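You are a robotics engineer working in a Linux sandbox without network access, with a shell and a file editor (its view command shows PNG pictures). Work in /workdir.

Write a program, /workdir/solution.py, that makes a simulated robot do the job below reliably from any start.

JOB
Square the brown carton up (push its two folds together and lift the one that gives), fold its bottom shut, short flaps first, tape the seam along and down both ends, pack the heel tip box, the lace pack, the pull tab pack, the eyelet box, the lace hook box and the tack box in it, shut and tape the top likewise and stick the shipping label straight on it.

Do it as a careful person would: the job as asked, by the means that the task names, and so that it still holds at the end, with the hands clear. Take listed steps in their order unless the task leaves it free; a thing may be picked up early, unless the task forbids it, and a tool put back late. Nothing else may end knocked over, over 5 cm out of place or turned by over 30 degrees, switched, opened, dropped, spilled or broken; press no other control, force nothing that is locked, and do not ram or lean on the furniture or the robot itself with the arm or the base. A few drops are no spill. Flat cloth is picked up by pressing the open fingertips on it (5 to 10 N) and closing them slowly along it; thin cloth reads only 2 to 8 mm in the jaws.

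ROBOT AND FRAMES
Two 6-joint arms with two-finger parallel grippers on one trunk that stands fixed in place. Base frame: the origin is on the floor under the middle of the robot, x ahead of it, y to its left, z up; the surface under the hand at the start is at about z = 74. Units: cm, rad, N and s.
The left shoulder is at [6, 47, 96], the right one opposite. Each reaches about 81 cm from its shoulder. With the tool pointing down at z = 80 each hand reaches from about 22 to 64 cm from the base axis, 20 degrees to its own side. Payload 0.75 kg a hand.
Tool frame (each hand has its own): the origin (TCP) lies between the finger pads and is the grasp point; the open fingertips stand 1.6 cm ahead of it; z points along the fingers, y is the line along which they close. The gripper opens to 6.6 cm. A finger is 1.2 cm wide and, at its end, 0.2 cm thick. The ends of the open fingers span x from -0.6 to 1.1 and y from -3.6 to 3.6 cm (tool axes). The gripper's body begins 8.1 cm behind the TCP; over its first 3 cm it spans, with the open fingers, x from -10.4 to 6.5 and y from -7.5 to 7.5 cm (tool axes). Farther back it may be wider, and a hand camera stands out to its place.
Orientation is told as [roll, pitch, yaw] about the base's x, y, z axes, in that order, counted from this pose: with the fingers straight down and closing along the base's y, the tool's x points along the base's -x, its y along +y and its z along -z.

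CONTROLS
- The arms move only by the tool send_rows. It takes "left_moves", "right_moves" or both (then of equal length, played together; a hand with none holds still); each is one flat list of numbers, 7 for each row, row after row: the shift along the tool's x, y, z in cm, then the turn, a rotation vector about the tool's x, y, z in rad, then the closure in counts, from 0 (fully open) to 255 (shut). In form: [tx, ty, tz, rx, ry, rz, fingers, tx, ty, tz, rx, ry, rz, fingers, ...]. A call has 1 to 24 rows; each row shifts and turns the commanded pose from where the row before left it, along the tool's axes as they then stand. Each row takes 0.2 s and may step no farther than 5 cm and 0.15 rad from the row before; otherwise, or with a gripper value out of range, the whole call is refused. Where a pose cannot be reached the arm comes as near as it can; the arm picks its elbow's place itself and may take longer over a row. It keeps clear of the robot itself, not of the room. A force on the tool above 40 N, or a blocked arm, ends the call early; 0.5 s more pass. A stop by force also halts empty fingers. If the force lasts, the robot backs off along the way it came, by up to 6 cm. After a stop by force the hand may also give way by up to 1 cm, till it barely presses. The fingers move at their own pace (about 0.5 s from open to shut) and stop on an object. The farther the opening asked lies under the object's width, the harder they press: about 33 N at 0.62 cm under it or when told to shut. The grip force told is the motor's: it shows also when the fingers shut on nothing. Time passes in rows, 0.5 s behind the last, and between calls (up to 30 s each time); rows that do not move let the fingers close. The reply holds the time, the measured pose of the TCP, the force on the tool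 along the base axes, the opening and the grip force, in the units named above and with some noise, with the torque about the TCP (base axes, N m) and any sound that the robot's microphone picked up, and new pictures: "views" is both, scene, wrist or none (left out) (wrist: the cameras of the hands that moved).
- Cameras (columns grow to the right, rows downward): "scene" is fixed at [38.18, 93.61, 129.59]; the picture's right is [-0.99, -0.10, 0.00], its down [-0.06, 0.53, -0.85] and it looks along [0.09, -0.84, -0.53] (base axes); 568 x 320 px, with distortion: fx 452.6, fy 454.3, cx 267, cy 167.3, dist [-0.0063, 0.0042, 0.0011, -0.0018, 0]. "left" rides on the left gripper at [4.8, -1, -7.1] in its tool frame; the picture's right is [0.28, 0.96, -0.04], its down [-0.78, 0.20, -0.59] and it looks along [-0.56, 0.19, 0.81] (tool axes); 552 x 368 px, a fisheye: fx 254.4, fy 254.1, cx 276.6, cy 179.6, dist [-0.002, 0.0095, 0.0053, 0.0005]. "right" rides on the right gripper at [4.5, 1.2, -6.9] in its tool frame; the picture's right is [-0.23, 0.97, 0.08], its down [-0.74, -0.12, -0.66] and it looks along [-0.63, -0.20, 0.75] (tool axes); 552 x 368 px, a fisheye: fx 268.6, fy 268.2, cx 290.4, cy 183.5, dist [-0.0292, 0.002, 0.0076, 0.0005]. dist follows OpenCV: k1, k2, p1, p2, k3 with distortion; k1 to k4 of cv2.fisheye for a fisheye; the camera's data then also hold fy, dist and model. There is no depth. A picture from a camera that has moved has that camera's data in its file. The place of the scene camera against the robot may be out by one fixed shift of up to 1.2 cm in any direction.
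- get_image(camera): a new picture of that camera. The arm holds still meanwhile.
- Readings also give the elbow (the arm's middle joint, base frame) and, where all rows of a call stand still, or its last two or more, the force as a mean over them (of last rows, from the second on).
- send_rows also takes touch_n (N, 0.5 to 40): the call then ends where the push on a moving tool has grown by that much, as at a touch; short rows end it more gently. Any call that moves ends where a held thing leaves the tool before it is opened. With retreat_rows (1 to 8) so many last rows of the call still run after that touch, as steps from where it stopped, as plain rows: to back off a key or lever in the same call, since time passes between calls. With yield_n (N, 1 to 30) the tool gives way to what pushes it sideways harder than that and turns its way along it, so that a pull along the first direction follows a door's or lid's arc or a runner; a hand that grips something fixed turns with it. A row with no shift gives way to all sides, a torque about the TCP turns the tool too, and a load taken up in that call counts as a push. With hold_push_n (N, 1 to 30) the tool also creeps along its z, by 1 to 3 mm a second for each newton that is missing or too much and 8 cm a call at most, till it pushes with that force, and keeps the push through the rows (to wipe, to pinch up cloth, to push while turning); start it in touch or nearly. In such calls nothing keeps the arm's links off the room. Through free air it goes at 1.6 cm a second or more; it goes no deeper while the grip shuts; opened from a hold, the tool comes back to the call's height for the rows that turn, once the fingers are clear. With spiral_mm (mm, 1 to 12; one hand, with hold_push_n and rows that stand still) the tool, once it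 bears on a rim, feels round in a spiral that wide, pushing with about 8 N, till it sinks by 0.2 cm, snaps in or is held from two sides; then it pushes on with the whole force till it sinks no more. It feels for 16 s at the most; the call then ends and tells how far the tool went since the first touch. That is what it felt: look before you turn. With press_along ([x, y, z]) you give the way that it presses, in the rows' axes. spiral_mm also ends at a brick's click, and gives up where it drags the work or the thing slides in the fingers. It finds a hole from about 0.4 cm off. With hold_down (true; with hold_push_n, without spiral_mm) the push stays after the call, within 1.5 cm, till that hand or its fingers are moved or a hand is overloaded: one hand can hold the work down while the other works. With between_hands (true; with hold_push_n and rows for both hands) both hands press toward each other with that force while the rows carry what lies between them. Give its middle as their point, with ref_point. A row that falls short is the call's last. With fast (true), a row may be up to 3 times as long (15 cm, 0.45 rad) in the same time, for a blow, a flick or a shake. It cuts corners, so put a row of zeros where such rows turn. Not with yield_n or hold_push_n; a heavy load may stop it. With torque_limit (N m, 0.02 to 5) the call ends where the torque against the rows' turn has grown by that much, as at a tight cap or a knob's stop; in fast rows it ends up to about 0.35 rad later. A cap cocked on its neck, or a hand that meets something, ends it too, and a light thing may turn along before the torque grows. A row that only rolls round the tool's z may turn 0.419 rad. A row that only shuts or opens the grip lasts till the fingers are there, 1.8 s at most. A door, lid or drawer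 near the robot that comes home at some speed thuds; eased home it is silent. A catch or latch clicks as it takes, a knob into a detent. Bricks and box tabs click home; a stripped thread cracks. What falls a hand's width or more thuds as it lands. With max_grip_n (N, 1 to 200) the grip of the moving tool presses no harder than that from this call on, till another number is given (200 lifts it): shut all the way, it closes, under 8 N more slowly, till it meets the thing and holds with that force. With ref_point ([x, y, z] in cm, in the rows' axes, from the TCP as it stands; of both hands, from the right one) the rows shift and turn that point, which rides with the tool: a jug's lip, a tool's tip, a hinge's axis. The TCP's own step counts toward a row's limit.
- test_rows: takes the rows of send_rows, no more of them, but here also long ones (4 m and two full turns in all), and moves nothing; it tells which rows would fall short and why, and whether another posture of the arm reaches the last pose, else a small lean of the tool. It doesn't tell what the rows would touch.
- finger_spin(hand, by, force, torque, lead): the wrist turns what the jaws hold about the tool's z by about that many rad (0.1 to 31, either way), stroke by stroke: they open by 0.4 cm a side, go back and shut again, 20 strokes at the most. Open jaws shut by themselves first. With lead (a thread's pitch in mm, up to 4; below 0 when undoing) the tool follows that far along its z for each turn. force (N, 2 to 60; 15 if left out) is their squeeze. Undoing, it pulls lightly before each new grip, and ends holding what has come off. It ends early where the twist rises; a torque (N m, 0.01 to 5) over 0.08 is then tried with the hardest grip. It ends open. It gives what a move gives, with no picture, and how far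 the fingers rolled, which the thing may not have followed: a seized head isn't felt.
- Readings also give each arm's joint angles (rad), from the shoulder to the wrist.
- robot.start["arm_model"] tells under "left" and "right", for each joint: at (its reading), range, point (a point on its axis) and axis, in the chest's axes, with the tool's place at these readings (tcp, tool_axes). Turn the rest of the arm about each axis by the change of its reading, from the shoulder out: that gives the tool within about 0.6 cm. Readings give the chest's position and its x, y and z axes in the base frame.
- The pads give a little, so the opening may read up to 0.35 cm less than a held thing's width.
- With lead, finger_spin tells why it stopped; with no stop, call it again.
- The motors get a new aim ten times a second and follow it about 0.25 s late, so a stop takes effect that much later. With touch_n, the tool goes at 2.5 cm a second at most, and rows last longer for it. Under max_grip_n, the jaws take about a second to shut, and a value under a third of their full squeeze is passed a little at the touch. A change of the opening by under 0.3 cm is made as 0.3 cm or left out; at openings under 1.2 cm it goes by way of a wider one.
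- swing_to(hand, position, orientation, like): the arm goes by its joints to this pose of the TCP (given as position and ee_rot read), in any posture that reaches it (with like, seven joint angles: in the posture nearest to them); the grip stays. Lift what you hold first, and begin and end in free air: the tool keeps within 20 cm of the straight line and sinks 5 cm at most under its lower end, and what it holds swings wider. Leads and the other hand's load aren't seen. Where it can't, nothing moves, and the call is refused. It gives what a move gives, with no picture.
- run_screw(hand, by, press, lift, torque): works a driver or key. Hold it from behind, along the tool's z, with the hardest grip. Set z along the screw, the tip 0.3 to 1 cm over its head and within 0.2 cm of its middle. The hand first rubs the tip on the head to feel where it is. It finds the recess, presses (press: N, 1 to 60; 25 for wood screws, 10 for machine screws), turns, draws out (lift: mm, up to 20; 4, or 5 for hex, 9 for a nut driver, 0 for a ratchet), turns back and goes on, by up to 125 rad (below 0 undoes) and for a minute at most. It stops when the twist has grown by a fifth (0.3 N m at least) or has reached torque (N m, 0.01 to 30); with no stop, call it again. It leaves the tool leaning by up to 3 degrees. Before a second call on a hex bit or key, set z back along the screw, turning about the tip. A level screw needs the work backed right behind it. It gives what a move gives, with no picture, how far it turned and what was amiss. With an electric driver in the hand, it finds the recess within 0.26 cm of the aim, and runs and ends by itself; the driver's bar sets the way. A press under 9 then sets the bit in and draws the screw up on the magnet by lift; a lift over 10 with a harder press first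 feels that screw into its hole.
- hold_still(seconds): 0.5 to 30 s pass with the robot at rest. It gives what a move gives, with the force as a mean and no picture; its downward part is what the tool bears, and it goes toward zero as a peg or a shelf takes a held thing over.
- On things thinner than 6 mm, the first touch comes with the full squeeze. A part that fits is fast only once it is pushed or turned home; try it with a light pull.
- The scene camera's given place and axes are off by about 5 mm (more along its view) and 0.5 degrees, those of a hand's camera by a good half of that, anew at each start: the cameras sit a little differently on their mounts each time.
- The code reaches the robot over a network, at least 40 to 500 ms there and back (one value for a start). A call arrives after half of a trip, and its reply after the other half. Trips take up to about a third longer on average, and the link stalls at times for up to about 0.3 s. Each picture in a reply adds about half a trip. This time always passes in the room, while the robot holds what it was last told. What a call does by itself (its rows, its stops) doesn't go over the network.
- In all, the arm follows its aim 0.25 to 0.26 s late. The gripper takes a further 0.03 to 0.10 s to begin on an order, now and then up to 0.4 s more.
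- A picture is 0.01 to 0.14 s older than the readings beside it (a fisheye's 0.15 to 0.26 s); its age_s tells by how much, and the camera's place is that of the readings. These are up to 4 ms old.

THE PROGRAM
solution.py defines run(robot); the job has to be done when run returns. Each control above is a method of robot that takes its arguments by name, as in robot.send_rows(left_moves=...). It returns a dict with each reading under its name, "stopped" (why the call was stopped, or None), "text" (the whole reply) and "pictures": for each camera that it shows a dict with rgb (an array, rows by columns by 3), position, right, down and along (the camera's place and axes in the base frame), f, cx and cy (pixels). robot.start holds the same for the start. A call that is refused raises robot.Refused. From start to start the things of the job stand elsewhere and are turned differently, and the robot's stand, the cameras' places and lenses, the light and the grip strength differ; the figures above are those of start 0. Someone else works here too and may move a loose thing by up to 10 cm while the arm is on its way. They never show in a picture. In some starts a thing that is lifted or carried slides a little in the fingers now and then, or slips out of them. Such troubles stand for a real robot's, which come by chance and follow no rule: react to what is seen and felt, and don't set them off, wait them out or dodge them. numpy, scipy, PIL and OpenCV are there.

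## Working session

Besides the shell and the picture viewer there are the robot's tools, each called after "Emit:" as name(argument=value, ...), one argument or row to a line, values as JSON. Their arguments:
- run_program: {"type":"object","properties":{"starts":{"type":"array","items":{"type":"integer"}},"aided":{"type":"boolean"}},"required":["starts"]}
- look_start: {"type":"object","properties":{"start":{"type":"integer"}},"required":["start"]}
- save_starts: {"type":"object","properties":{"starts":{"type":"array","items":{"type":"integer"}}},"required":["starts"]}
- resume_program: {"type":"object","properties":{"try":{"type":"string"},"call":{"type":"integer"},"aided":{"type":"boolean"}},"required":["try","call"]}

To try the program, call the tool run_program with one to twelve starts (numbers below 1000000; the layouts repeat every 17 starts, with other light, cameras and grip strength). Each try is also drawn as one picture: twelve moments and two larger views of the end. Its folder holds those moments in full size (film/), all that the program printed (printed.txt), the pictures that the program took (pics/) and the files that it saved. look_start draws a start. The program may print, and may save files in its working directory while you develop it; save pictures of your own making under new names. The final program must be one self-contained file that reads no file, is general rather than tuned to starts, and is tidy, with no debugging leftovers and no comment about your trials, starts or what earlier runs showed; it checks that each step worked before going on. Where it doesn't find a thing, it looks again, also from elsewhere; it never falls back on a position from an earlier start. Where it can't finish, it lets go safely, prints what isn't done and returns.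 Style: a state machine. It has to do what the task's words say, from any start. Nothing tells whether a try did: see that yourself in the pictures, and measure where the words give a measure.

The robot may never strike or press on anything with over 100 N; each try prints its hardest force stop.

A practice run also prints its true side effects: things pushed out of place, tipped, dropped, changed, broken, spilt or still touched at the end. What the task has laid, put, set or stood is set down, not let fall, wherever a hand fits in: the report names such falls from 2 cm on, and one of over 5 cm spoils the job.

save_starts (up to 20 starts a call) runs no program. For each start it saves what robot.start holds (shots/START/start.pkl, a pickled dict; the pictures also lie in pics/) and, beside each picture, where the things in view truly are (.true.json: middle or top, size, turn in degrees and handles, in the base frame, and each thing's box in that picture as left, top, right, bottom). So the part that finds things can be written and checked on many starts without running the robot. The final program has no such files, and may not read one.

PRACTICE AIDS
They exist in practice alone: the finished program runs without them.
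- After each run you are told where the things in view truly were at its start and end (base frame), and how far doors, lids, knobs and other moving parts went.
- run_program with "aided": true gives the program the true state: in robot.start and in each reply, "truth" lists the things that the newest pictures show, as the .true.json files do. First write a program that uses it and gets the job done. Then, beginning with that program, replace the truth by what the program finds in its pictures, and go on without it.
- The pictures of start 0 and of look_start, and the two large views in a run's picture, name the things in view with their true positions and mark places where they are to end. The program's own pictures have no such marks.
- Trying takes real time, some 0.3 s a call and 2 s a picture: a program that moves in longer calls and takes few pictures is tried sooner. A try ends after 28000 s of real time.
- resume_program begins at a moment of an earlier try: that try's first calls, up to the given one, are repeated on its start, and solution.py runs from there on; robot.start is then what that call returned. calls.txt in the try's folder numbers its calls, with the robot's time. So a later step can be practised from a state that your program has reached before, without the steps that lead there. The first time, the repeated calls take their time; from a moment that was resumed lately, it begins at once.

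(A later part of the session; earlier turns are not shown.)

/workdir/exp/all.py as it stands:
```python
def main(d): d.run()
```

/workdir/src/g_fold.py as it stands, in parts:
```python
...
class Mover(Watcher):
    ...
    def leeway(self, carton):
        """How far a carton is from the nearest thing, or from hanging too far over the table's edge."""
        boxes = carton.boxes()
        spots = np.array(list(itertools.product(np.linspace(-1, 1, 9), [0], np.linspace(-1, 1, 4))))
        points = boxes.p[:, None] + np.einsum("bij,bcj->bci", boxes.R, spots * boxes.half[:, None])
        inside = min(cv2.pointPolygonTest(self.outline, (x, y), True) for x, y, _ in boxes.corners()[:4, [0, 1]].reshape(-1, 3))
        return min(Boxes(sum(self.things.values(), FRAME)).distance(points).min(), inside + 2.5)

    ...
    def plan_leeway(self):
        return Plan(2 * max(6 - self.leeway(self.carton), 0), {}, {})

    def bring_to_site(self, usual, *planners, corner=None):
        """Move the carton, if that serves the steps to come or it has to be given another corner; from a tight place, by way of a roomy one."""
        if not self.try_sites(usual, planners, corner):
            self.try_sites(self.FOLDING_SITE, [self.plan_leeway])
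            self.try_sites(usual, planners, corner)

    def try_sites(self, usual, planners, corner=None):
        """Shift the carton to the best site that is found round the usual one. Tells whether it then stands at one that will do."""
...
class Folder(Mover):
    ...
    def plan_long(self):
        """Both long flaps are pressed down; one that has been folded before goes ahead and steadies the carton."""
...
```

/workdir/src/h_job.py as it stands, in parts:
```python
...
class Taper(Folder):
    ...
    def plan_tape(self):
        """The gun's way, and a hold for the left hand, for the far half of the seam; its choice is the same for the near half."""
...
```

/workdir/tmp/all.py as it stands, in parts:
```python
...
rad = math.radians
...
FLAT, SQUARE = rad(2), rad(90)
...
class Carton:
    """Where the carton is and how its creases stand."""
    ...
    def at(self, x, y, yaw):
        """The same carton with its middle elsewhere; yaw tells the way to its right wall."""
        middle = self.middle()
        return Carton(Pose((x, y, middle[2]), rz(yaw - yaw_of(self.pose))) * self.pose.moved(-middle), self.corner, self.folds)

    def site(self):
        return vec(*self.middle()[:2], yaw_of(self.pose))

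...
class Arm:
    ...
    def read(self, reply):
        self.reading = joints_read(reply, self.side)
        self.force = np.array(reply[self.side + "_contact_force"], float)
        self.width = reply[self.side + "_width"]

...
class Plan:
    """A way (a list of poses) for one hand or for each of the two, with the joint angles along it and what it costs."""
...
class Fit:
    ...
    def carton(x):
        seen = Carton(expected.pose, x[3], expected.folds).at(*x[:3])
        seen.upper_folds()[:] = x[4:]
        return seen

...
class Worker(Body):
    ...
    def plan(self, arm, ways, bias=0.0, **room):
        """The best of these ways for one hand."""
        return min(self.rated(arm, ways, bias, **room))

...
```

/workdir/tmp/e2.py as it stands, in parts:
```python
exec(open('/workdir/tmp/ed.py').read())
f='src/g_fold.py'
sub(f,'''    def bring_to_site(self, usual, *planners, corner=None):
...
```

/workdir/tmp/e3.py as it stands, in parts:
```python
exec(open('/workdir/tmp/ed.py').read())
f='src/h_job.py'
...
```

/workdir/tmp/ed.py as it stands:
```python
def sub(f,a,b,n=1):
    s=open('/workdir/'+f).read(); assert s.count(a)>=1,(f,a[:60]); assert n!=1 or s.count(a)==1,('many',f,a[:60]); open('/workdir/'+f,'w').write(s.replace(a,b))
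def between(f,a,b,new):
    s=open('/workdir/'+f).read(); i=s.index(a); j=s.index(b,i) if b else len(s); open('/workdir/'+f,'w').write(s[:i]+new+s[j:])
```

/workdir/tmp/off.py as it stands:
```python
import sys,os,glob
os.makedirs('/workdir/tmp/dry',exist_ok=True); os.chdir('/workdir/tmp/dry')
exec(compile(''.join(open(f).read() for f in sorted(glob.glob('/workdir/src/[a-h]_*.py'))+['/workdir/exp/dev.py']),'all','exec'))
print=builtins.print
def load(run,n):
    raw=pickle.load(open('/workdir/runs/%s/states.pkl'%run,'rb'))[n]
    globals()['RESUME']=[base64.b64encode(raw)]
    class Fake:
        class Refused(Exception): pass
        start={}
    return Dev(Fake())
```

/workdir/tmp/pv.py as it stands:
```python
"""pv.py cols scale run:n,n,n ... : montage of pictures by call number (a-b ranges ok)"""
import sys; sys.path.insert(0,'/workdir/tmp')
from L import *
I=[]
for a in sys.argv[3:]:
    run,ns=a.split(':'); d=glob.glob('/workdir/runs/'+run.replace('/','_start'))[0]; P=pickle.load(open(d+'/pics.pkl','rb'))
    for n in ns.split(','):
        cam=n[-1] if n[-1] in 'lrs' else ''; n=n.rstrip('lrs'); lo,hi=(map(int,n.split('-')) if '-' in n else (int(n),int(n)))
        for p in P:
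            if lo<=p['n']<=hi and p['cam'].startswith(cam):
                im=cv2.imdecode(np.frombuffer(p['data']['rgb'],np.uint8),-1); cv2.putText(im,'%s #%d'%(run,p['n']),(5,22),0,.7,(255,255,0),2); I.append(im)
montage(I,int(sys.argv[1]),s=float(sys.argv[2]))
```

```bash
cd /workdir && python3 - <<'E'
exec(open('/workdir/tmp/ed.py').read())
sub('src/g_fold.py','self.try_sites(self.FOLDING_SITE, [self.plan_leeway])','self.try_sites(usual, [self.plan_leeway], self.carton.corner)')
sub('src/g_fold.py','return Plan(2 * max(6 - self.leeway(self.carton), 0), {}, {})','return Plan(max(4 - self.leeway(self.carton), 0) / 2, {}, {})')
sub('src/g_fold.py','; from a tight place, by way of a roomy one.','; in two goes, if one does not do it.')
E
cat > tmp/o1.py <<'E'
exec(open('/workdir/tmp/off.py').read())
def test(run,n,folds=None,site=None):
    d=load(run,n); print(run,folds,site)
    if folds: d.carton=Carton(d.carton.pose,SQUARE,np.radians([90,90,90,90]+folds)).at(site[0],site[1],rad(site[2]))
    def shift(plan,there): print('   shift %.1f'%plan.cost,there.site()*(1,1,57.3),[a.side for a in plan.ways]); d.carton=there
    d.shift=shift; d.setbacks=0
    t=time.time(); d.bring_to_site(d.TAPING_SITE,d.plan_tape,d.plan_long); print('   ',round(time.time()-t),d.plan_tape().cost,d.plan_long().cost)
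if sys.argv[1]=='a':
    test('107_start320',474,[1,87,52,87],(41,-13.85,-92))
    test('123_start341',522)
else:
    test('123_start341',522,[1,87,52,87],(35.9,11.2,-100.4))
E
python3 tmp/o1.py a > tmp/a.txt & python3 tmp/o1.py b; wait; cat tmp/a.txt
```

```text
123_start341 [1, 87, 52, 87] (35.9, 11.2, -100.4)
   site 115 6.0610737406025645
   shift 0.4 [ 39.1   -0.43 -14.44] ['left']
    13 4.182656681849664 0.44837895436606123
107_start320 [1, 87, 52, 87] (41, -13.85, -92)
   site 201 inf
   site 96 5.425185799407272
   shift 2.7 [ 44.31  -0.02 -83.56] ['right']
   site 125 6.64286274347558
   shift 1.0 [ 46.68  -7.   -33.16] ['left']
    46 1.6101445705292203 2.9972073051212007
123_start341 None None
   site 201 inf
   site 58 3.657117525848329
   shift 2.2 [ 40.22  -4.13 -70.1 ] ['right']
   site 131 3.6662066950638836
   shift 0.6 [ 39.7    0.06 -25.62] ['left']
    33 1.6392529040861494 0.8791026464897645
```

```bash
cd /workdir && grep -n "^def fit_carton" -A48 src/e_see.py; grep -n "^class Fit" -A75 src/e_see.py; python3 tmp/pv.py 3 0.8 123/341:501-504; grep -A12 "^== shut_long_flaps #492" runs/123_start341/out.txt | grep share
```

```text
383:def fit_carton(views, expected, taped, shift=(0, 0, 0)):
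384-    """The fit of a carton that is about as expected, and that carton; taped are the ends that are known to be shut."""
385-    def carton(x):
386-        seen = Carton(expected.pose, x[3], expected.folds).at(*x[:3])
387-        seen.upper_folds()[:] = x[4:]
388-        return seen
389-
390-    loose = expected.stands() and expected.upper_end() not in taped
391-    spread = [4, 4, 0.3, 0.02 if taped or expected.is_flat() else 0.25] + [0.3 if loose else 0.02] * 4
392-    start = np.r_[expected.site() + shift, expected.corner, expected.upper_folds()]
393-    fit = Fit(views, lambda x: carton(x).boxes(), start, spread, CARDBOARD, 0.8, 1.0).run(50, 35, 20, 10, 6)
394-    folds = np.radians(np.arange(-32, 108, 4))
395-    for i, flap in enumerate(expected.upper_parts() if loose else (), 4):
396-        support = []
397-        for fit.x[i] in folds:
398-            support.append(fit.support(flap) - min(((fit.x[i] - start[i]) / 0.2) ** 2, 6))
399-        fit.x[i] = fit.start[i] = folds[np.argmax(support)]
400-    return fit.run(5, 3, 3), carton(fit.x)
110:class Fit:
111-    """Adjusts numbers until the contours of the boxes that they describe lie on the edges in the pictures."""
112-    PLAIN = 0.16
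113-
114-    def __init__(self, views, shape, start, spread, tint, spacing=0.8, slip=1.5):
115-        self.views, self.shape, self.tint, self.spacing, self.slip = views, shape, tint, spacing, slip
116-        self.start, self.spread = np.array(start, float), np.array(spread, float)
117-        self.x = self.start.copy()
118-        self.shifts = np.zeros((len(views), 2))
119-
120-    def marks(self, boxes, reach):
121-        """For each picture the contour points, their normals, the edge pixels found for them and how plain those are."""
122-        for view, shift in zip(self.views, self.shifts):
123-            index, local, pixels, normals, behind = boxes.contour(view, self.spacing)
124-            seen = view.shows(boxes.place(index, local), pixels) & (behind > (1.5 if reach < 6 else 99))
125-            index, local, pixels, normals = index[seen], local[seen], pixels[seen] + shift, normals[seen]
126-            out, plain = view.edges(pixels, normals, np.isinf(behind[seen]), reach, self.tint) if seen.any() else np.zeros((2, 0))
127-            yield index, local / boxes.half[index], normals, pixels + normals * out[:, None], plain
128-
129-    def misses(self, x, marks):
130-        boxes = self.shape(x)
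131-        return np.concatenate([((view.project(boxes.place(index, share * boxes.half[index])) - found) * normals).sum(1)
132-                               for view, (index, share, normals, found, _) in zip(self.views, marks)])
133-
134-    def support(self, flap):
135-        """How well the pictures bear out the contours, and the fluted free edge of one box that is a flap."""
136-        boxes = self.shape(self.x)
137-        marks = list(self.marks(boxes, 3))
138-        plain = np.concatenate([mark[4] for mark in marks])
139-        total = (np.minimum(plain / self.PLAIN / 2, 1) / (1 + (self.misses(self.x, marks) / 2) ** 4) - 0.75).sum()
140-        rim = boxes.parts[flap][0](boxes.half[flap] * np.linspace((-0.9, 0, 1), (0.9, 0, 1), 16))
141-        for view, shift in zip(self.views, self.shifts):
142-            pixels, sight = view.project(rim), rim - view.pose.p
143-            seen = view.shows(rim, pixels) & (boxes.depths(view.pose.p, unit(sight)).min(0) > np.linalg.norm(sight, axis=1) - 0.8)
144-            across = unit(pixels[-1] - pixels[0])[::-1] * (1, -1)
145-            line = sample(view.colour, (pixels + shift)[:, None] + across * np.arange(-3, 4)[:, None])
146-            contrast = np.linalg.norm(np.ptp(line, axis=1), axis=1) / (np.linalg.norm(line.mean(1), axis=1) + 30)
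147-            total += (np.minimum(contrast * view.likeness(line, self.tint).max(1) / 0.15, 2) - 1)[seen].sum()
148-        return total
149-
150-    def run(self, *reaches):
151-        """One round for each reach (pixels) within which edges are sought; share then tells how much of the contour fits."""
152-        n = len(self.x)
153-        for reach in reaches:
154-            marks = list(self.marks(self.shape(self.x), reach))
155-            miss = self.misses(self.x, marks)
156-            plain = np.concatenate([mark[4] for mark in marks]) > self.PLAIN
157-            slopes = np.array([(self.misses(self.x + nudge, marks) - miss) * 100 for nudge in np.diag(self.spread) / 100]).T
158-            slopes = np.hstack([slopes, block_diag(*(mark[2] * self.slip for mark in marks))])
159-            was = np.r_[(self.x - self.start) / self.spread, 0 * self.shifts.ravel()]
160-            step, scale = np.r_[np.zeros(n), self.shifts.ravel() / self.slip], max(0.6, reach / 5)
161-            for _ in range(8):
162-                weighted = slopes.T * (plain / (scale ** 2 + (miss + slopes @ step) ** 2) / 4)
163-                step = np.linalg.solve(weighted @ slopes + np.eye(len(step)), -weighted @ miss - was)
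164-            self.x = self.x + step[:n] * self.spread
165-            self.shifts = step[n:].reshape(-1, 2) * self.slip
166-            self.share = (plain & (np.abs(miss + slopes @ step) < 1.5)).sum() / (len(miss) + 10)
167-        self.shape(self.x)
168-        return self
169-
170-
171-def plan_grid(middle, span, cell, yaw=0.0):
172-    """A square grid of level points round a middle, its rows along the yaw."""
173-    steps = np.arange(-round(span / cell), round(span / cell) + 1) * cell
174-    return Pose(middle, rz(yaw))(np.stack([*np.meshgrid(steps, steps), np.zeros((len(steps),) * 2)], -1))
175-
176-
177-def plan_view(views, grid, tint):
178-    """How much each point of a grid has a tint, as a mean over the pictures in which the nearer ones count more."""
179-    total, weight = 0, 0.02
180-    for view in views:
181-        pixels = view.project(grid)
182-        share = view.shows(grid, pixels) * (40 / np.linalg.norm(grid - view.pose.p, axis=-1)) ** 2
183-        total, weight = total + share * view.likeness(sample(view.colour, pixels), tint), weight + share
184-    return (total / weight).astype(np.float32)
185-
   carton share 0.80
   carton share 0.81
```

View /workdir/tmp/m.png

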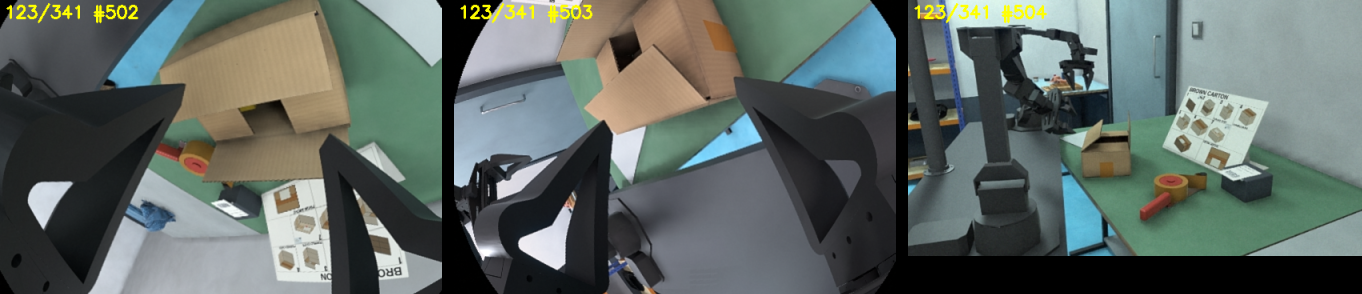

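```bash
cd /workdir; cat tmp/L.py | head -40; ls tmp/*.py | tr '\n' ' '
```

```text
import sys,glob,os,pickle
_src=''.join(open(f).read() for f in sorted(glob.glob('/workdir/src/[a-h]_*.py'))+['/workdir/exp/dev.py'])
open('/workdir/tmp/all.py','w').write(_src)
exec(compile(_src,'/workdir/tmp/all.py','exec'))
del print
def survey_dir(k): return '/workdir/runs/07%d_start%d'%(k>11,k)
def load_pics(d):
    P=pickle.load(open(d+'/pics.pkl','rb')); T={}
    for p in P:
        for t in p['truth'] or (): T.setdefault(t['name'],t)
    return P,T
def montage(I,cols,out='/workdir/tmp/m.png',s=1.0):
    I=[cv2.resize(np.ascontiguousarray(i),None,fx=s,fy=s,interpolation=cv2.INTER_AREA if s<1 else cv2.INTER_CUBIC) for i in I]; h=max(i.shape[0] for i in I); w=max(i.shape[1] for i in I)
    M=np.zeros((h*((len(I)-1)//cols+1),w*cols,3),np.uint8)
    for k,i in enumerate(I): M[k//cols*h:k//cols*h+i.shape[0],k%cols*w:k%cols*w+i.shape[1]]=i if i.ndim==3 else i[...,None]
    cv2.imwrite(out,M[...,::-1])
def load_views(d):
    P,T=load_pics(d); arms={k:a for k,a in dec(P[0]['arms']).items()}
    for a in arms.values(): a.offsets=np.zeros(6)
    eyes={k:Eye(arms.get(k)) for k in ('left','right','scene')}; V=[]
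    for p in P:
        A=dec(p['arms'])
        for k,a in arms.items(): a.reading,a.width,a.load=A[k].reading,A[k].width,A[k].load
        v=View(p['data'],eyes[p['cam']],arms.values()); v.name=p['cam']; v.A=A.get(p['cam']); v.P=p; V.append(v)
    return V,T,eyes,arms
def calibrated(k):
    V,T,eyes,arms=load_views(survey_dir(k)); x,cast=pickle.load(open('/workdir/tmp/cal.pkl','rb'))[k]
    for i,n in enumerate(('left','right','scene')): eyes[n].mount=x[4+6*i:10+6*i]; eyes[n].cast=cast[n]
    for i,n in enumerate(SIDES): arms[n].offsets=x[22+6*i:28+6*i]
    for v in V:
        v.place(); A=dec(v.P['arms'])
        for n,a in arms.items(): a.reading,a.width=A[n].reading,A[n].width
        v.cover=v.robot_depth(arms.values())
    return V,T,eyes,arms,x
def draw(v,B,col=(255,0,0),im=None):
    im=v.rgb.copy() if im is None else im; i,l,uv,n,b=B.contour(v,.5); ok=v.shows(B.place(i,l))
    for p in uv[ok]: im[int(p[1]+.5),int(p[0]+.5)]=col
    return im
def view_of(p):
    A=dec(p['arms']); e=Eye(A.get(p['cam'])); e.mount,e.cast=p['eye']; d=dict(p['data'])
tmp/L.py tmp/all.py tmp/c4.py tmp/cal.py tmp/cal2.py tmp/cal3.py tmp/cn.py tmp/dims.py tmp/drift.py tmp/e1.py tmp/e2.py tmp/e3.py tmp/ed.py tmp/f1.py tmp/f2.py tmp/f3.py tmp/fin.py tmp/fitload.py tmp/fm.py tmp/g1.py tmp/g2.py tmp/g3.py tmp/gr.py tmp/holds.py tmp/i1.py tmp/i2.py tmp/i3.py tmp/i4.py tmp/i5.py tmp/i6.py tmp/l1.py tmp/lay.py tmp/lib.py tmp/mont.py tmp/o1.py tmp/o2.py tmp/o3.py tmp/off.py tmp/ortho.py tmp/p1.py tmp/p2.py tmp/p3.py tmp/plan.py tmp/plot.py tmp/pv.py tmp/q.py tmp/q1.py tmp/r1.py tmp/r2.py tmp/rips.py tmp/rol.py tmp/s1.py tmp/s2.py tmp/servo.py tmp/servo2.py tmp/st.py tmp/t1.py tmp/t2.py tmp/t3.py tmp/t4.py tmp/t5.py tmp/t6.py tmp/t7.py tmp/t8.py tmp/tapes.py tmp/tilt.py tmp/tipshape.py tmp/tk.py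 tmp/ts.py tmp/ts2.py tmp/tt.py tmp/tu.py 
```

```bash
cd /workdir && ls && wc -l src/*.py && diff -r old/src17 src | head -80
```

```text
calls.py
crop.sh
cv.sh
dry.py
dryall.sh
exp
final.py
go.sh
last.sh
log.sh
mk.sh
old
pics
runs
shots
solution.py
src
start0
tmp
v.sh
wet.py
   237 src/a_base.py
   224 src/b_model.py
   184 src/c_motion.py
   122 src/d_plan.py
   400 src/e_see.py
   232 src/f_work.py
   347 src/g_fold.py
   672 src/h_job.py
  2418 total
diff -r old/src17/g_fold.py src/g_fold.py
68c68
<         return Plan(2 * max(6 - self.leeway(self.carton), 0), {}, {})
---
>         return Plan(max(4 - self.leeway(self.carton), 0) / 2, {}, {})
71c71
<         """Move the carton, if that serves the steps to come or it has to be given another corner; from a tight place, by way of a roomy one."""
---
>         """Move the carton, if that serves the steps to come or it has to be given another corner; in two goes, if one does not do it."""
73c73
<             self.try_sites(self.FOLDING_SITE, [self.plan_leeway])
---
>             self.try_sites(usual, [self.plan_leeway], self.carton.corner)
```

```bash
cd /workdir && cat src/g_fold.py
```

```text
# ---- The steps of the job ----

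class Mover(Watcher):
    """Bringing the carton to a place where the hands have room for the next step."""
    # Where the arms reach best for each kind of work: x, y and yaw.
    FLAT_SITE, FOLDING_SITE, PACKING_SITE, TAPING_SITE = (41, -2, -90), (43, 0, -90), (41, 8, -78), (42, -10, -35)

    def cost_at(self, carton, planners):
        was, self.carton, cost = self.carton, carton, 0.0
        for planner in planners:
            cost += planner().cost if cost < self.limit else 0
        self.carton = was
        return cost

    def leeway(self, carton):
        """How far a carton is from the nearest thing, or from hanging too far over the table's edge."""
        boxes = carton.boxes()
        spots = np.array(list(itertools.product(np.linspace(-1, 1, 9), [0], np.linspace(-1, 1, 4))))
        points = boxes.p[:, None] + np.einsum("bij,bcj->bci", boxes.R, spots * boxes.half[:, None])
        inside = min(cv2.pointPolygonTest(self.outline, (x, y), True) for x, y, _ in boxes.corners()[:4, [0, 1]].reshape(-1, 3))
        return min(Boxes(sum(self.things.values(), FRAME)).distance(points).min(), inside + 2.5)

    def plan_shift(self, there):
        stages = [self.carton.toward(there, s) for s in np.linspace(0, 1, 5)]
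        if not there.stands():
            return self.plan_drag(stages)
        upright = [k for k in range(4) if abs(there.upper_folds()[k]) < 0.25]
        if self.carton.corner != there.corner:
            return self.plan_each({arm: self.pinches(stages, [self.carton.short_toward(arm)], [0]) for arm in self.arms.values()},
                                  without=["carton"], width=4)
        if FRONT in upright or BACK in upright:
            ways = self.pinches(stages, [k for k in upright if k in (FRONT, BACK)], (-8, -4, 0, 4, 8))
            bias = [3 * (1 + way[1].R[2, 2]) + 0.05 * norm(way[1].p - self.carton.middle()) - 0.6 for way in ways]
            return min(self.plan(arm, ways, bias, without=["carton"], width=4) for arm in self.arms.values())
        return self.plan_carry(stages)

    def plan_drag(self, stages):
        """Both hands press on the flat carton."""
        frames = [Pose((*carton.middle()[:2], self.table + 2 * CARD + above), rz(wrap(yaw_of(carton.pose) + SQUARE, math.pi)))
                  for carton, above in [(stages[0], 5)] + [(carton, 0.2) for carton in stages] + [(stages[-1], 5)]]
        ways = {arm: [[frame * tips((x, -arm.link.sign * y, 0), aim(arm.link.sign * heading, 79), 0.25) for frame in frames]
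                      for x in (0, -8) for y in (12, 17) for heading in (90, 45)] for arm in self.arms.values()}
        return self.plan_each(ways, bias=np.repeat((0, 1), 4), touch=["table"], without=["carton"], width=6.6)

    @staticmethod
    def pinches(stages, flaps, places):
        """Ways for a hand that comes from above round an upright flap."""
        stages = [(stages[0], 6)] + [(carton, 0) for carton in stages] + [(stages[-1], 6)]
        return [[carton.crease(k, carton.upper_folds()[k]) * tips((along, 0, FLAP - 3.3 + above), ry(rad(180 + tilt)) @ rz(rad(spin)))
                 for carton, above in stages] for k in flaps for along in places for tilt in range(-45, 46, 15) for spin in (0, 180)]

    def plan_carry(self, stages):
        """Both open hands astride two opposite upright edges."""
        def hands(carton, loose, dip, spin, diagonal):
            frame = Pose((*carton.middle()[:2], max(carton.middle()[2] - 1, self.table + 6)), rz(yaw_of(carton.pose) + half_turn))
            headings = [90 + 90 * s - 45 * diagonal for s in (-1, 1)]
            return tuple(frame * tips((s * (LONG / 2 + CARD), -s * diagonal * (SHORT / 2 + CARD), 0), aim(heading, dip, spin), 0.25)
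                         .moved(rz(rad(heading))[:, 0] * (3.3 - loose)) for s, heading in zip((-1, 1), headings))

        half_turn = math.pi * (stages[2].pose.R[1, 0] > 0)
        ways = [[hands(stages[0], 6, *hold)] + [hands(carton, -0.6, *hold) for carton in stages] + [hands(stages[-1], 6, *hold)]
                for hold in itertools.product((15, 30, 45), (0, 180), (1, -1))]
        return self.plan_both(ways, without=["carton"], width=6.6)

    def plan_leeway(self):
        return Plan(max(4 - self.leeway(self.carton), 0) / 2, {}, {})

    def bring_to_site(self, usual, *planners, corner=None):
        """Move the carton, if that serves the steps to come or it has to be given another corner; in two goes, if one does not do it."""
        if not self.try_sites(usual, planners, corner):
            self.try_sites(usual, [self.plan_leeway], self.carton.corner)
            self.try_sites(usual, planners, corner)

    def try_sites(self, usual, planners, corner=None):
        """Shift the carton to the best site that is found round the usual one. Tells whether it then stands at one that will do."""
        here, shape = self.carton, Carton(self.carton.pose, corner or self.carton.corner, self.carton.folds)
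        middle, spread = vec(*usual[:2], yaw_of(here.pose) + wrap(rad(usual[2]) - yaw_of(here.pose), math.pi)), vec(10, 12, 0.5)
        strays = np.random.default_rng(0).uniform(-1.7, 1.7, (5000, 3))
        least, best, tried = math.inf if corner else self.cost_at(here, planners) - 1, None, np.full((1, 3), 9.0)
        needed = min(0.3, self.leeway(here) - 0.5)
        for spacing, stray in itertools.product((0.6, 0.3, 0.1), [np.zeros(3)] + sorted(strays, key=norm)):
            if stray @ stray + 0.7 + len(tried) / 25 > least or len(tried) > 200 or np.linalg.norm(tried - stray, axis=1).min() < spacing:
                continue
            there = shape.at(*middle + stray * spread)
            if self.leeway(there) > 0.5 and all(self.leeway(here.toward(there, s)) > needed for s in (0.5, 0.25, 0.75)):
                tried = np.vstack([tried, stray])
                cost = stray @ stray + max(2 - self.leeway(there), 0) ** 2 + self.cost_at(there, planners)
                plan = self.plan_shift(there) if cost < least else None
                if plan and plan.cost < self.limit and cost + plan.cost / 2 < least:
                    least, best = cost + plan.cost / 2, (plan, there)
        print("   site", len(tried), least)
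        if best:
            self.shift(*best)
        return least < 2 * self.limit

    def shift(self, plan, there):
        pinched = plan.width < 6
        self.park(*(arm for arm in self.arms.values() if arm not in plan.ways))
        self.begin(plan, gap(plan.width))
        self.confirm_carton()
        self.follow(plan, 1, 2, pace=1.2)
        if pinched:
            self.set_grip(plan.ways, SHUT)
        self.doubts.append(self.carton.toward(there, 0.5))
        self.carton = there
        for here in (1, 3):
            if not there.stands():
                self.press(dict.fromkeys(plan.ways, -UP), 22, 1.3)
            self.go(self.pressed_on(plan, here, here + 3), pace=0.9)
        if pinched:
            self.set_grip(plan.ways, gap(plan.width))
        self.follow(plan, -1, pace=1.2)
        self.see_carton()


class Folder(Mover):
    """Opening, turning and folding the carton."""
    # Stages as (corner, share of the skid, the stop's dip, depth under the fold, push).
    RISING = ((20, 0, 68, 0, 2.6), (35, 0, 66, 0, 1.9), (50, 0.25, 58, 0, 1.4), (65, 0.7, 50, 0, 1.2), (80, 1, 42, 0.5, 1.0), (94, 1, 37, 1.3, 0.8))
    # Stages as (corner, depth under the fold, push).
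    BENDING = ((104, 1.1, 0.7), (116, 0.6, 0.5), (126, 0.2, 0.3), (134, 0, 0.2), (130, 0, 0.2), (110, 0, 0.2), (100, -0.5, 0), (85, -4, 0))
    # Stages as (fold of a flap, the fingertips' distance from it).
    CREASING = ((0, 4), (0, 1), (20, 0), (40, 0), (60, 0), (80, 0), (95, 0), (103, 0), (80, 0), (55, 1), (40, 4))

    def along_carton(self):
        """The arm at the carton's left wall and the one at its right wall."""
        return (self.left, self.right)[::1 if self.carton.pose.R[1, 0] < 0 else -1]

    def opened(self, skid):
        return Carton(self.carton.pose * Pose((skid, 0, 0)), rad(80))

    def at_folds(self, finger, corner, foot=0.0, deep=0.0, push=0.0, lifts=(-0.25, 0.0), dip=68):
        """One hand as a stop at the fold that stays down, and one astride the fold that gives, a finger (1 or -1) so deep under it."""
        site = Pose((*self.carton.pose(-LONG / 2, SHORT / 2, 0)[:2], self.table), rz(yaw_of(self.carton.pose)))
        c, s = math.cos(rad(corner)), math.sin(rad(corner))
        fold = vec(foot + LONG + (SHORT - deep) * c + CARD * s - push, 0, CARD + (SHORT - deep) * s - CARD * c + lifts[1])
        return (site * tips((foot, 0, CARD + lifts[0]), aim(0, dip), -0.25),
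                site * tips(fold, aim(180, np.interp(corner, (90, 140), (70, 52)), -90 * finger), 0.25, 3.3 * finger))

    def plan_opening(self):
        """The carton skids toward the lifting hand as it opens; the cost takes in standing it up from there."""
        now, plans, rising = math.degrees(self.carton.corner), [], np.array(self.RISING).T
        rising = np.array([np.interp(np.maximum(rising[0], now), rising[0], column) for column in rising])
        rising[1] -= rising[1, 0]
        for finger, skid in itertools.product((-1, 1), (8, 13)):
            hands = lambda *stage, **more: self.at_folds(finger, *stage, **more)
            way = [hands(now, -1, 0, -1.6, lifts, rising[2, 0]) for lifts in ((7, 7), (0.4, -0.6))]
            way += [hands(corner, share * skid, deep, push, (0.5 if share else 0, 0), dip) for corner, share, dip, deep, push in rising.T]
            skid *= rising[1, -1]
            way += [(hands(0, skid - back, lifts=(lift, 0), dip=44)[0], way[-1][1]) for back, lift in ((4, 6), (22, 20))]
            way += [(way[-1][0], hands(corner, skid, deep, push)[1]) for corner, deep, push in self.BENDING]
            plan = self.plan_both([way], 0.2 * (finger + 1) + 0.1 * (skid - 8), self.along_carton(),
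                                  touch=["board"], without=["carton", "table"], width=6.6, margin=1.5)
            plan.choice = finger, skid
            plan.cost += min(self.cost_at(self.opened(skid), [self.plan_turning] * int(plan.cost < self.limit)) / 2, 10)
            plans.append(plan)
        return min(plans)

    def lift_fold(self, plan):
        """Feel for the table, push the folds of the flat carton together, and lift the one that gives."""
        (stop, lifter), finger = self.along_carton(), plan.choice[0]
        squeeze = lambda: (lifter.pose.p - lifter.goal.p - stop.pose.p + stop.goal.p) @ self.carton.pose.R[:, 0]
        play = lambda pairs, pace: self.go(dict(zip((stop, lifter), map(list, zip(*pairs)))), pace=pace)
        play([self.at_folds(finger, 0, -1, 0, -1.6, (-0.25, -0.5))], 1.2)
        low = stop.pose(-0.25, 0, TIP)[2] - self.table - CARD
        high = lifter.pose(0.25, 3.3 * finger, TIP)[2] - self.table + (1.0, 1.1, 0.85)[self.setbacks % 3]
        pinch = lambda push, lift=0, foot=0, off=0: self.at_folds(finger, 0, foot, 0, push, (low + off, high + lift))
        play([pinch(-1.6, 0, -1, 0.3), pinch(-0.7, off=0.1), pinch(-0.7)], 1.2)
        self.settle(lifter, within=0.1)
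        play([pinch(2.8), pinch(2.9, 2.5)], 0.4)
        print("   pinch", low, high, squeeze())
        self.check(squeeze() > 1.5, "a hand has slipped off its fold")
        rising = list(zip(*plan.ways.values()))[2:4]
        play(rising, 0.5)
        print("   given", squeeze())
        if not 0.7 < squeeze() < 2.8:
            play([rising[0], pinch(1, 2.5)], 1.2)
            raise Setback("the fold does not give")

    def open_up(self):
        """Raise the fold, and bend the creases past square so that they stay."""
        plan = self.plan_opening()
        self.begin(plan, OPEN)
        self.confirm_carton()
        self.follow(plan, 1, 2, pace=1.2)
        self.doubts += [Carton(self.carton.pose, rad(corner)) for corner in (15, 45)]
        if self.carton.is_flat():
            self.lift_fold(plan)
        else:
            self.follow(plan, 2, 4, pace=0.8)
        self.carton = self.opened(plan.choice[1])
        self.follow(plan, 4, 8, pace=1.2)
        self.follow(plan, 8, 10)
        self.follow(plan, 10, 14, pace=1.2)
        self.wait(5)
        self.follow(plan, 14, pace=1.2)
        self.see_carton()

    def on_flap(self, k, fold, dip, spin, off=0.0, skew=0.0, reach=6.0, along=0.0):
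        """The fingertips on the outer face of an upper flap."""
        out = self.carton.crease(k).R[:, 1]
        return tips(self.carton.crease(k, rad(fold))(along, CARD / 2 + off, reach),
                    aim(math.degrees(math.atan2(-out[1], -out[0])) + skew, dip, spin), 0.25)

    def overfold(self):
        """How far the short flaps are bent in so that they stay down; the goods leave less room for it."""
        return 142 if self.carton.upper_end() == BOTTOM else 122

    def plan_short(self):
        stages = [(0, 4), (0, 1)] + [(fold, 0) for fold in np.linspace(15, self.overfold(), 8)]
        ways = {arm: [[self.on_flap(self.carton.short_toward(arm), fold, np.interp(fold, (0, 130), (40, dip)), spin, off, skew, 5.6) for fold, off in stages]
                      for dip in (65, 75, 85) for spin in (0, 180) for skew in (0, -12, 12)] for arm in self.arms.values()}
        for way in sum(ways.values(), []):
            way.append(way[-1].ahead(-15))
        return self.plan_each(ways, touch=["carton"], without=self.carton.upper_parts()[1::2], width=6.6, margin=1.0)

    def fold_short(self):
        plan = self.plan_short()
        self.begin(plan, OPEN)
        self.confirm_carton()
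        self.follow(plan, 1, -1, pace=1.0)
        self.carton.upper_folds()[1::2] = rad(0.6 * self.overfold())
        self.wait(10)
        self.follow(plan, -1)
        self.see_carton()

    def pushes(self, k, stages, places):
        return [[self.on_flap(k, fold, np.interp(fold, (0, 90), dips), spin, off, skew, along=along) for fold, off in stages]
                for dips in ((15, 40), (25, 60)) for spin in (0, 90, 180, 270) for skew in (-50, -25, 0, 25, 50) for along in places]

    def plan_tuck(self):
        """One hand holds both short flaps down while the other folds a long flap over them."""
        carton, plans = self.carton, []
        for holder, k in itertools.product(self.arms.values(), (FRONT, BACK)):
            lid = Pose(carton.lid().p, axes(UP, y=-carton.crease(k).R[:, 1]))
            sweep = [(carton.crease(k, rad(fold)).ahead(FLAP / 2), (LONG / 2, CARD / 2, FLAP / 2)) for fold in range(0, 91, 15)]
            wedges = [[lid * tips((0, y, z), aim(-90, dip, spin + twist), 0.25) for z in (11, 4, -2.7)]
                      for y in (2.8, 3.5, 4.2) for dip in (84, 90, 96) for spin in (0, 180) for twist in (0, -10, 10)]
            hold = self.plan(holder, wedges, margin=1.2, without=carton.upper_parts()[1::2], width=6.6, extra=sweep)
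            if hold.cost < self.limit:
                push = self.plan(self.other(holder), self.pushes(k, self.CREASING, (-7, 7)), touch=["carton"], without=carton.upper_parts(),
                                 width=0, other=hold.angles[holder][-1])
                hold = Plan(hold.cost + push.cost, {**hold.ways, **push.ways}, {**hold.angles, **push.angles}, k)
            plans.append(hold)
        return min(plans)

    def tuck(self):
        plan = self.plan_tuck()
        self.begin(plan, OPEN, SHUT)
        self.confirm_carton()
        (holder, wedge), (folder, push) = plan.ways.items()
        self.go({holder: wedge[1:]}, pace=1.2)
        self.settle(holder, within=0.5)
        self.go({folder: push[1:-3]}, pace=0.8)
        self.carton.upper_folds()[[LEFT, RIGHT, plan.choice]] = np.radians((87, 87, 52))
        self.wait(8)
        self.go({holder: wedge[1::-1]})
        self.go({folder: push[-3:]})
        self.see_carton()

    def plan_long(self):
        """Both long flaps are pressed down; one that has been folded before goes ahead and steadies the carton."""
        ways = {}
        for arm in self.arms.values():
            k = self.carton.facing(0, arm.link.sign)
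            ahead = self.carton.upper_folds()[k] > 0.5
            stages = ((35, 4), (50, 0), (75, 0)) + ((103, 0),) * 8 + self.CREASING[-3:] if ahead else self.CREASING[:1] * 3 + self.CREASING
            ways[arm] = self.pushes(k, stages, [0])
        slant = [abs(skew) / 50 + 0.6 * (spin % 180 > 0) for _ in range(2) for spin in (0, 90, 180, 270) for skew in (-50, -25, 0, 25, 50)]
        return self.plan_each(ways, bias=slant, touch=["carton"], without=self.carton.upper_parts(), width=1.5)

    def fold_long(self):
        plan = self.plan_long()
        self.begin(plan, gap(1.5))
        self.confirm_carton()
        self.follow(plan, 1, -3, pace=1.0)
        self.carton.upper_folds()[:] = np.radians((53, 88, 53, 88))
        self.wait(8)
        self.follow(plan, -3)
        self.see_carton()

    def plan_turning(self):
        """Both hands press on the short walls and turn the carton about its long axis, till the end that is to be shut next is up.

        The plan's choice is how the carton lies after each quarter turn.
        """
        carton, plans = self.carton, []
        level = rz(wrap(yaw_of(carton.pose) + SQUARE, math.pi) - SQUARE)
        first = Pose(carton.middle() + carton.pose.R[:, 2] * 2 * bool(self.taped), level)
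        held = Carton(first.inv() * Pose(carton.middle(), carton.pose.R), SQUARE, carton.folds)
        profile, end = held.boxes().corners().reshape(-1, 3), held.pose.R[:, 2] * (TOP if self.taped else BOTTOM)

        def frame(angle, lift=0.0):
            return Pose((*first.p[:2], self.table + lift - (profile @ rx(angle)[2]).min()), level @ rx(angle))

        def hand(frame, side, spin, loose):
            R = frame.R @ aim(90 + 90 * side, 0, side * spin)
            return tips(frame(side * (LONG / 2 + CARD + loose), 0, 0), R @ ry(np.clip(-R[2, 0] / 4, -0.12, 0.17)))

        for whole in (angle for angle in SQUARE * vec(1, -1, 2, -2) if rx(angle)[2] @ end > 0.7):
            lifted = [frame(angle, 2.3) for angle in np.linspace(0, whole, 9)]
            stages = [(frame(0, 2), 4), (frame(0), 1), (frame(0), -0.3)] + [(each, -0.3) for each in lifted]
            stages += [(frame(whole), -0.3), (frame(whole), 1), (frame(whole, 2), 4)]
            spins = [spin for spin in range(0, 360, 15) if abs(aim(0, 0, spin)[:, 1] @ end) < 0.72 and (self.taped or spin % 90 == 45)]
            plan = self.plan_both([[(hand(each, -1, spin, loose), hand(each, 1, spin, loose)) for each, loose in stages] for spin in spins],
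                                  without=["carton"], width=4.5, margin=1.5)
            turned = lambda frame: Carton(frame * held.pose, SQUARE, carton.folds)
            plan.cost += 5 * max(1.5 - min(self.leeway(turned(each)) for each in lifted[1:]), 0)
            plan.choice = [turned(frame(angle)) for angle in np.linspace(0, whole, 1 + round(abs(whole) / SQUARE))[1:]]
            plans.append(plan)
        return min(plans)

    def make_room(self):
        """Push the lying carton along, if that gives the hands more room at its ends."""
        carton = self.carton
        slid = lambda by: Carton(carton.pose * Pose((by, 0, 0)), carton.corner, carton.folds)
        by = min(range(-12, 13, 2), key=lambda by: 2.5 * bool(by) + abs(by) / 10 + self.cost_at(slid(by), [self.plan_turning]))
        if by:
            site = Pose(carton.middle(), axes(UP, x=carton.pose.R[:, 0] * by))
            ways = [[site * tips((x - LONG / 2 - CARD, 0, 0), aim(0, dip, spin), 0.25) for x in (-3, abs(by), abs(by) - 3)]
                    for dip in (15, 30, 45) for spin in (0, 180)]
            plan = self.plan(self.along_carton()[by < 0], ways, without=["carton"], width=6.6)
            self.park(*(arm for arm in self.arms.values() if arm not in plan.ways))
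            self.begin(plan, OPEN)
            self.carton = slid(by)
            self.follow(plan, 1, pace=1.0)
            self.see_carton()

    def turn_over(self):
        """A carton that meets the table too early has swung between the hands; it is laid back, or it would topple."""
        plan = self.plan_turning()
        self.begin(plan, gap(plan.width))
        self.confirm_carton()
        self.follow(plan, 1, 3, pace=1.0)
        self.press({arm: unit(way[2].p - way[1].p) for arm, way in plan.ways.items()}, 25, 1.2)
        turning = self.pressed_on(plan, 2, -2)
        self.go(turning, pace=1.0)
        self.doubts += plan.choice
        upright = self.taped or sum((arm.pose.p - arm.goal.p)[2] for arm in turning) < 1.1 + 0.4 * self.setbacks
        if upright:
            self.carton = plan.choice[-1]
            self.follow(plan, -2, pace=1.0)
        else:
            self.go({arm: (plan.ways[arm][:2] + way)[::-1] for arm, way in turning.items()}, pace=1.0)
        self.see_carton()
```

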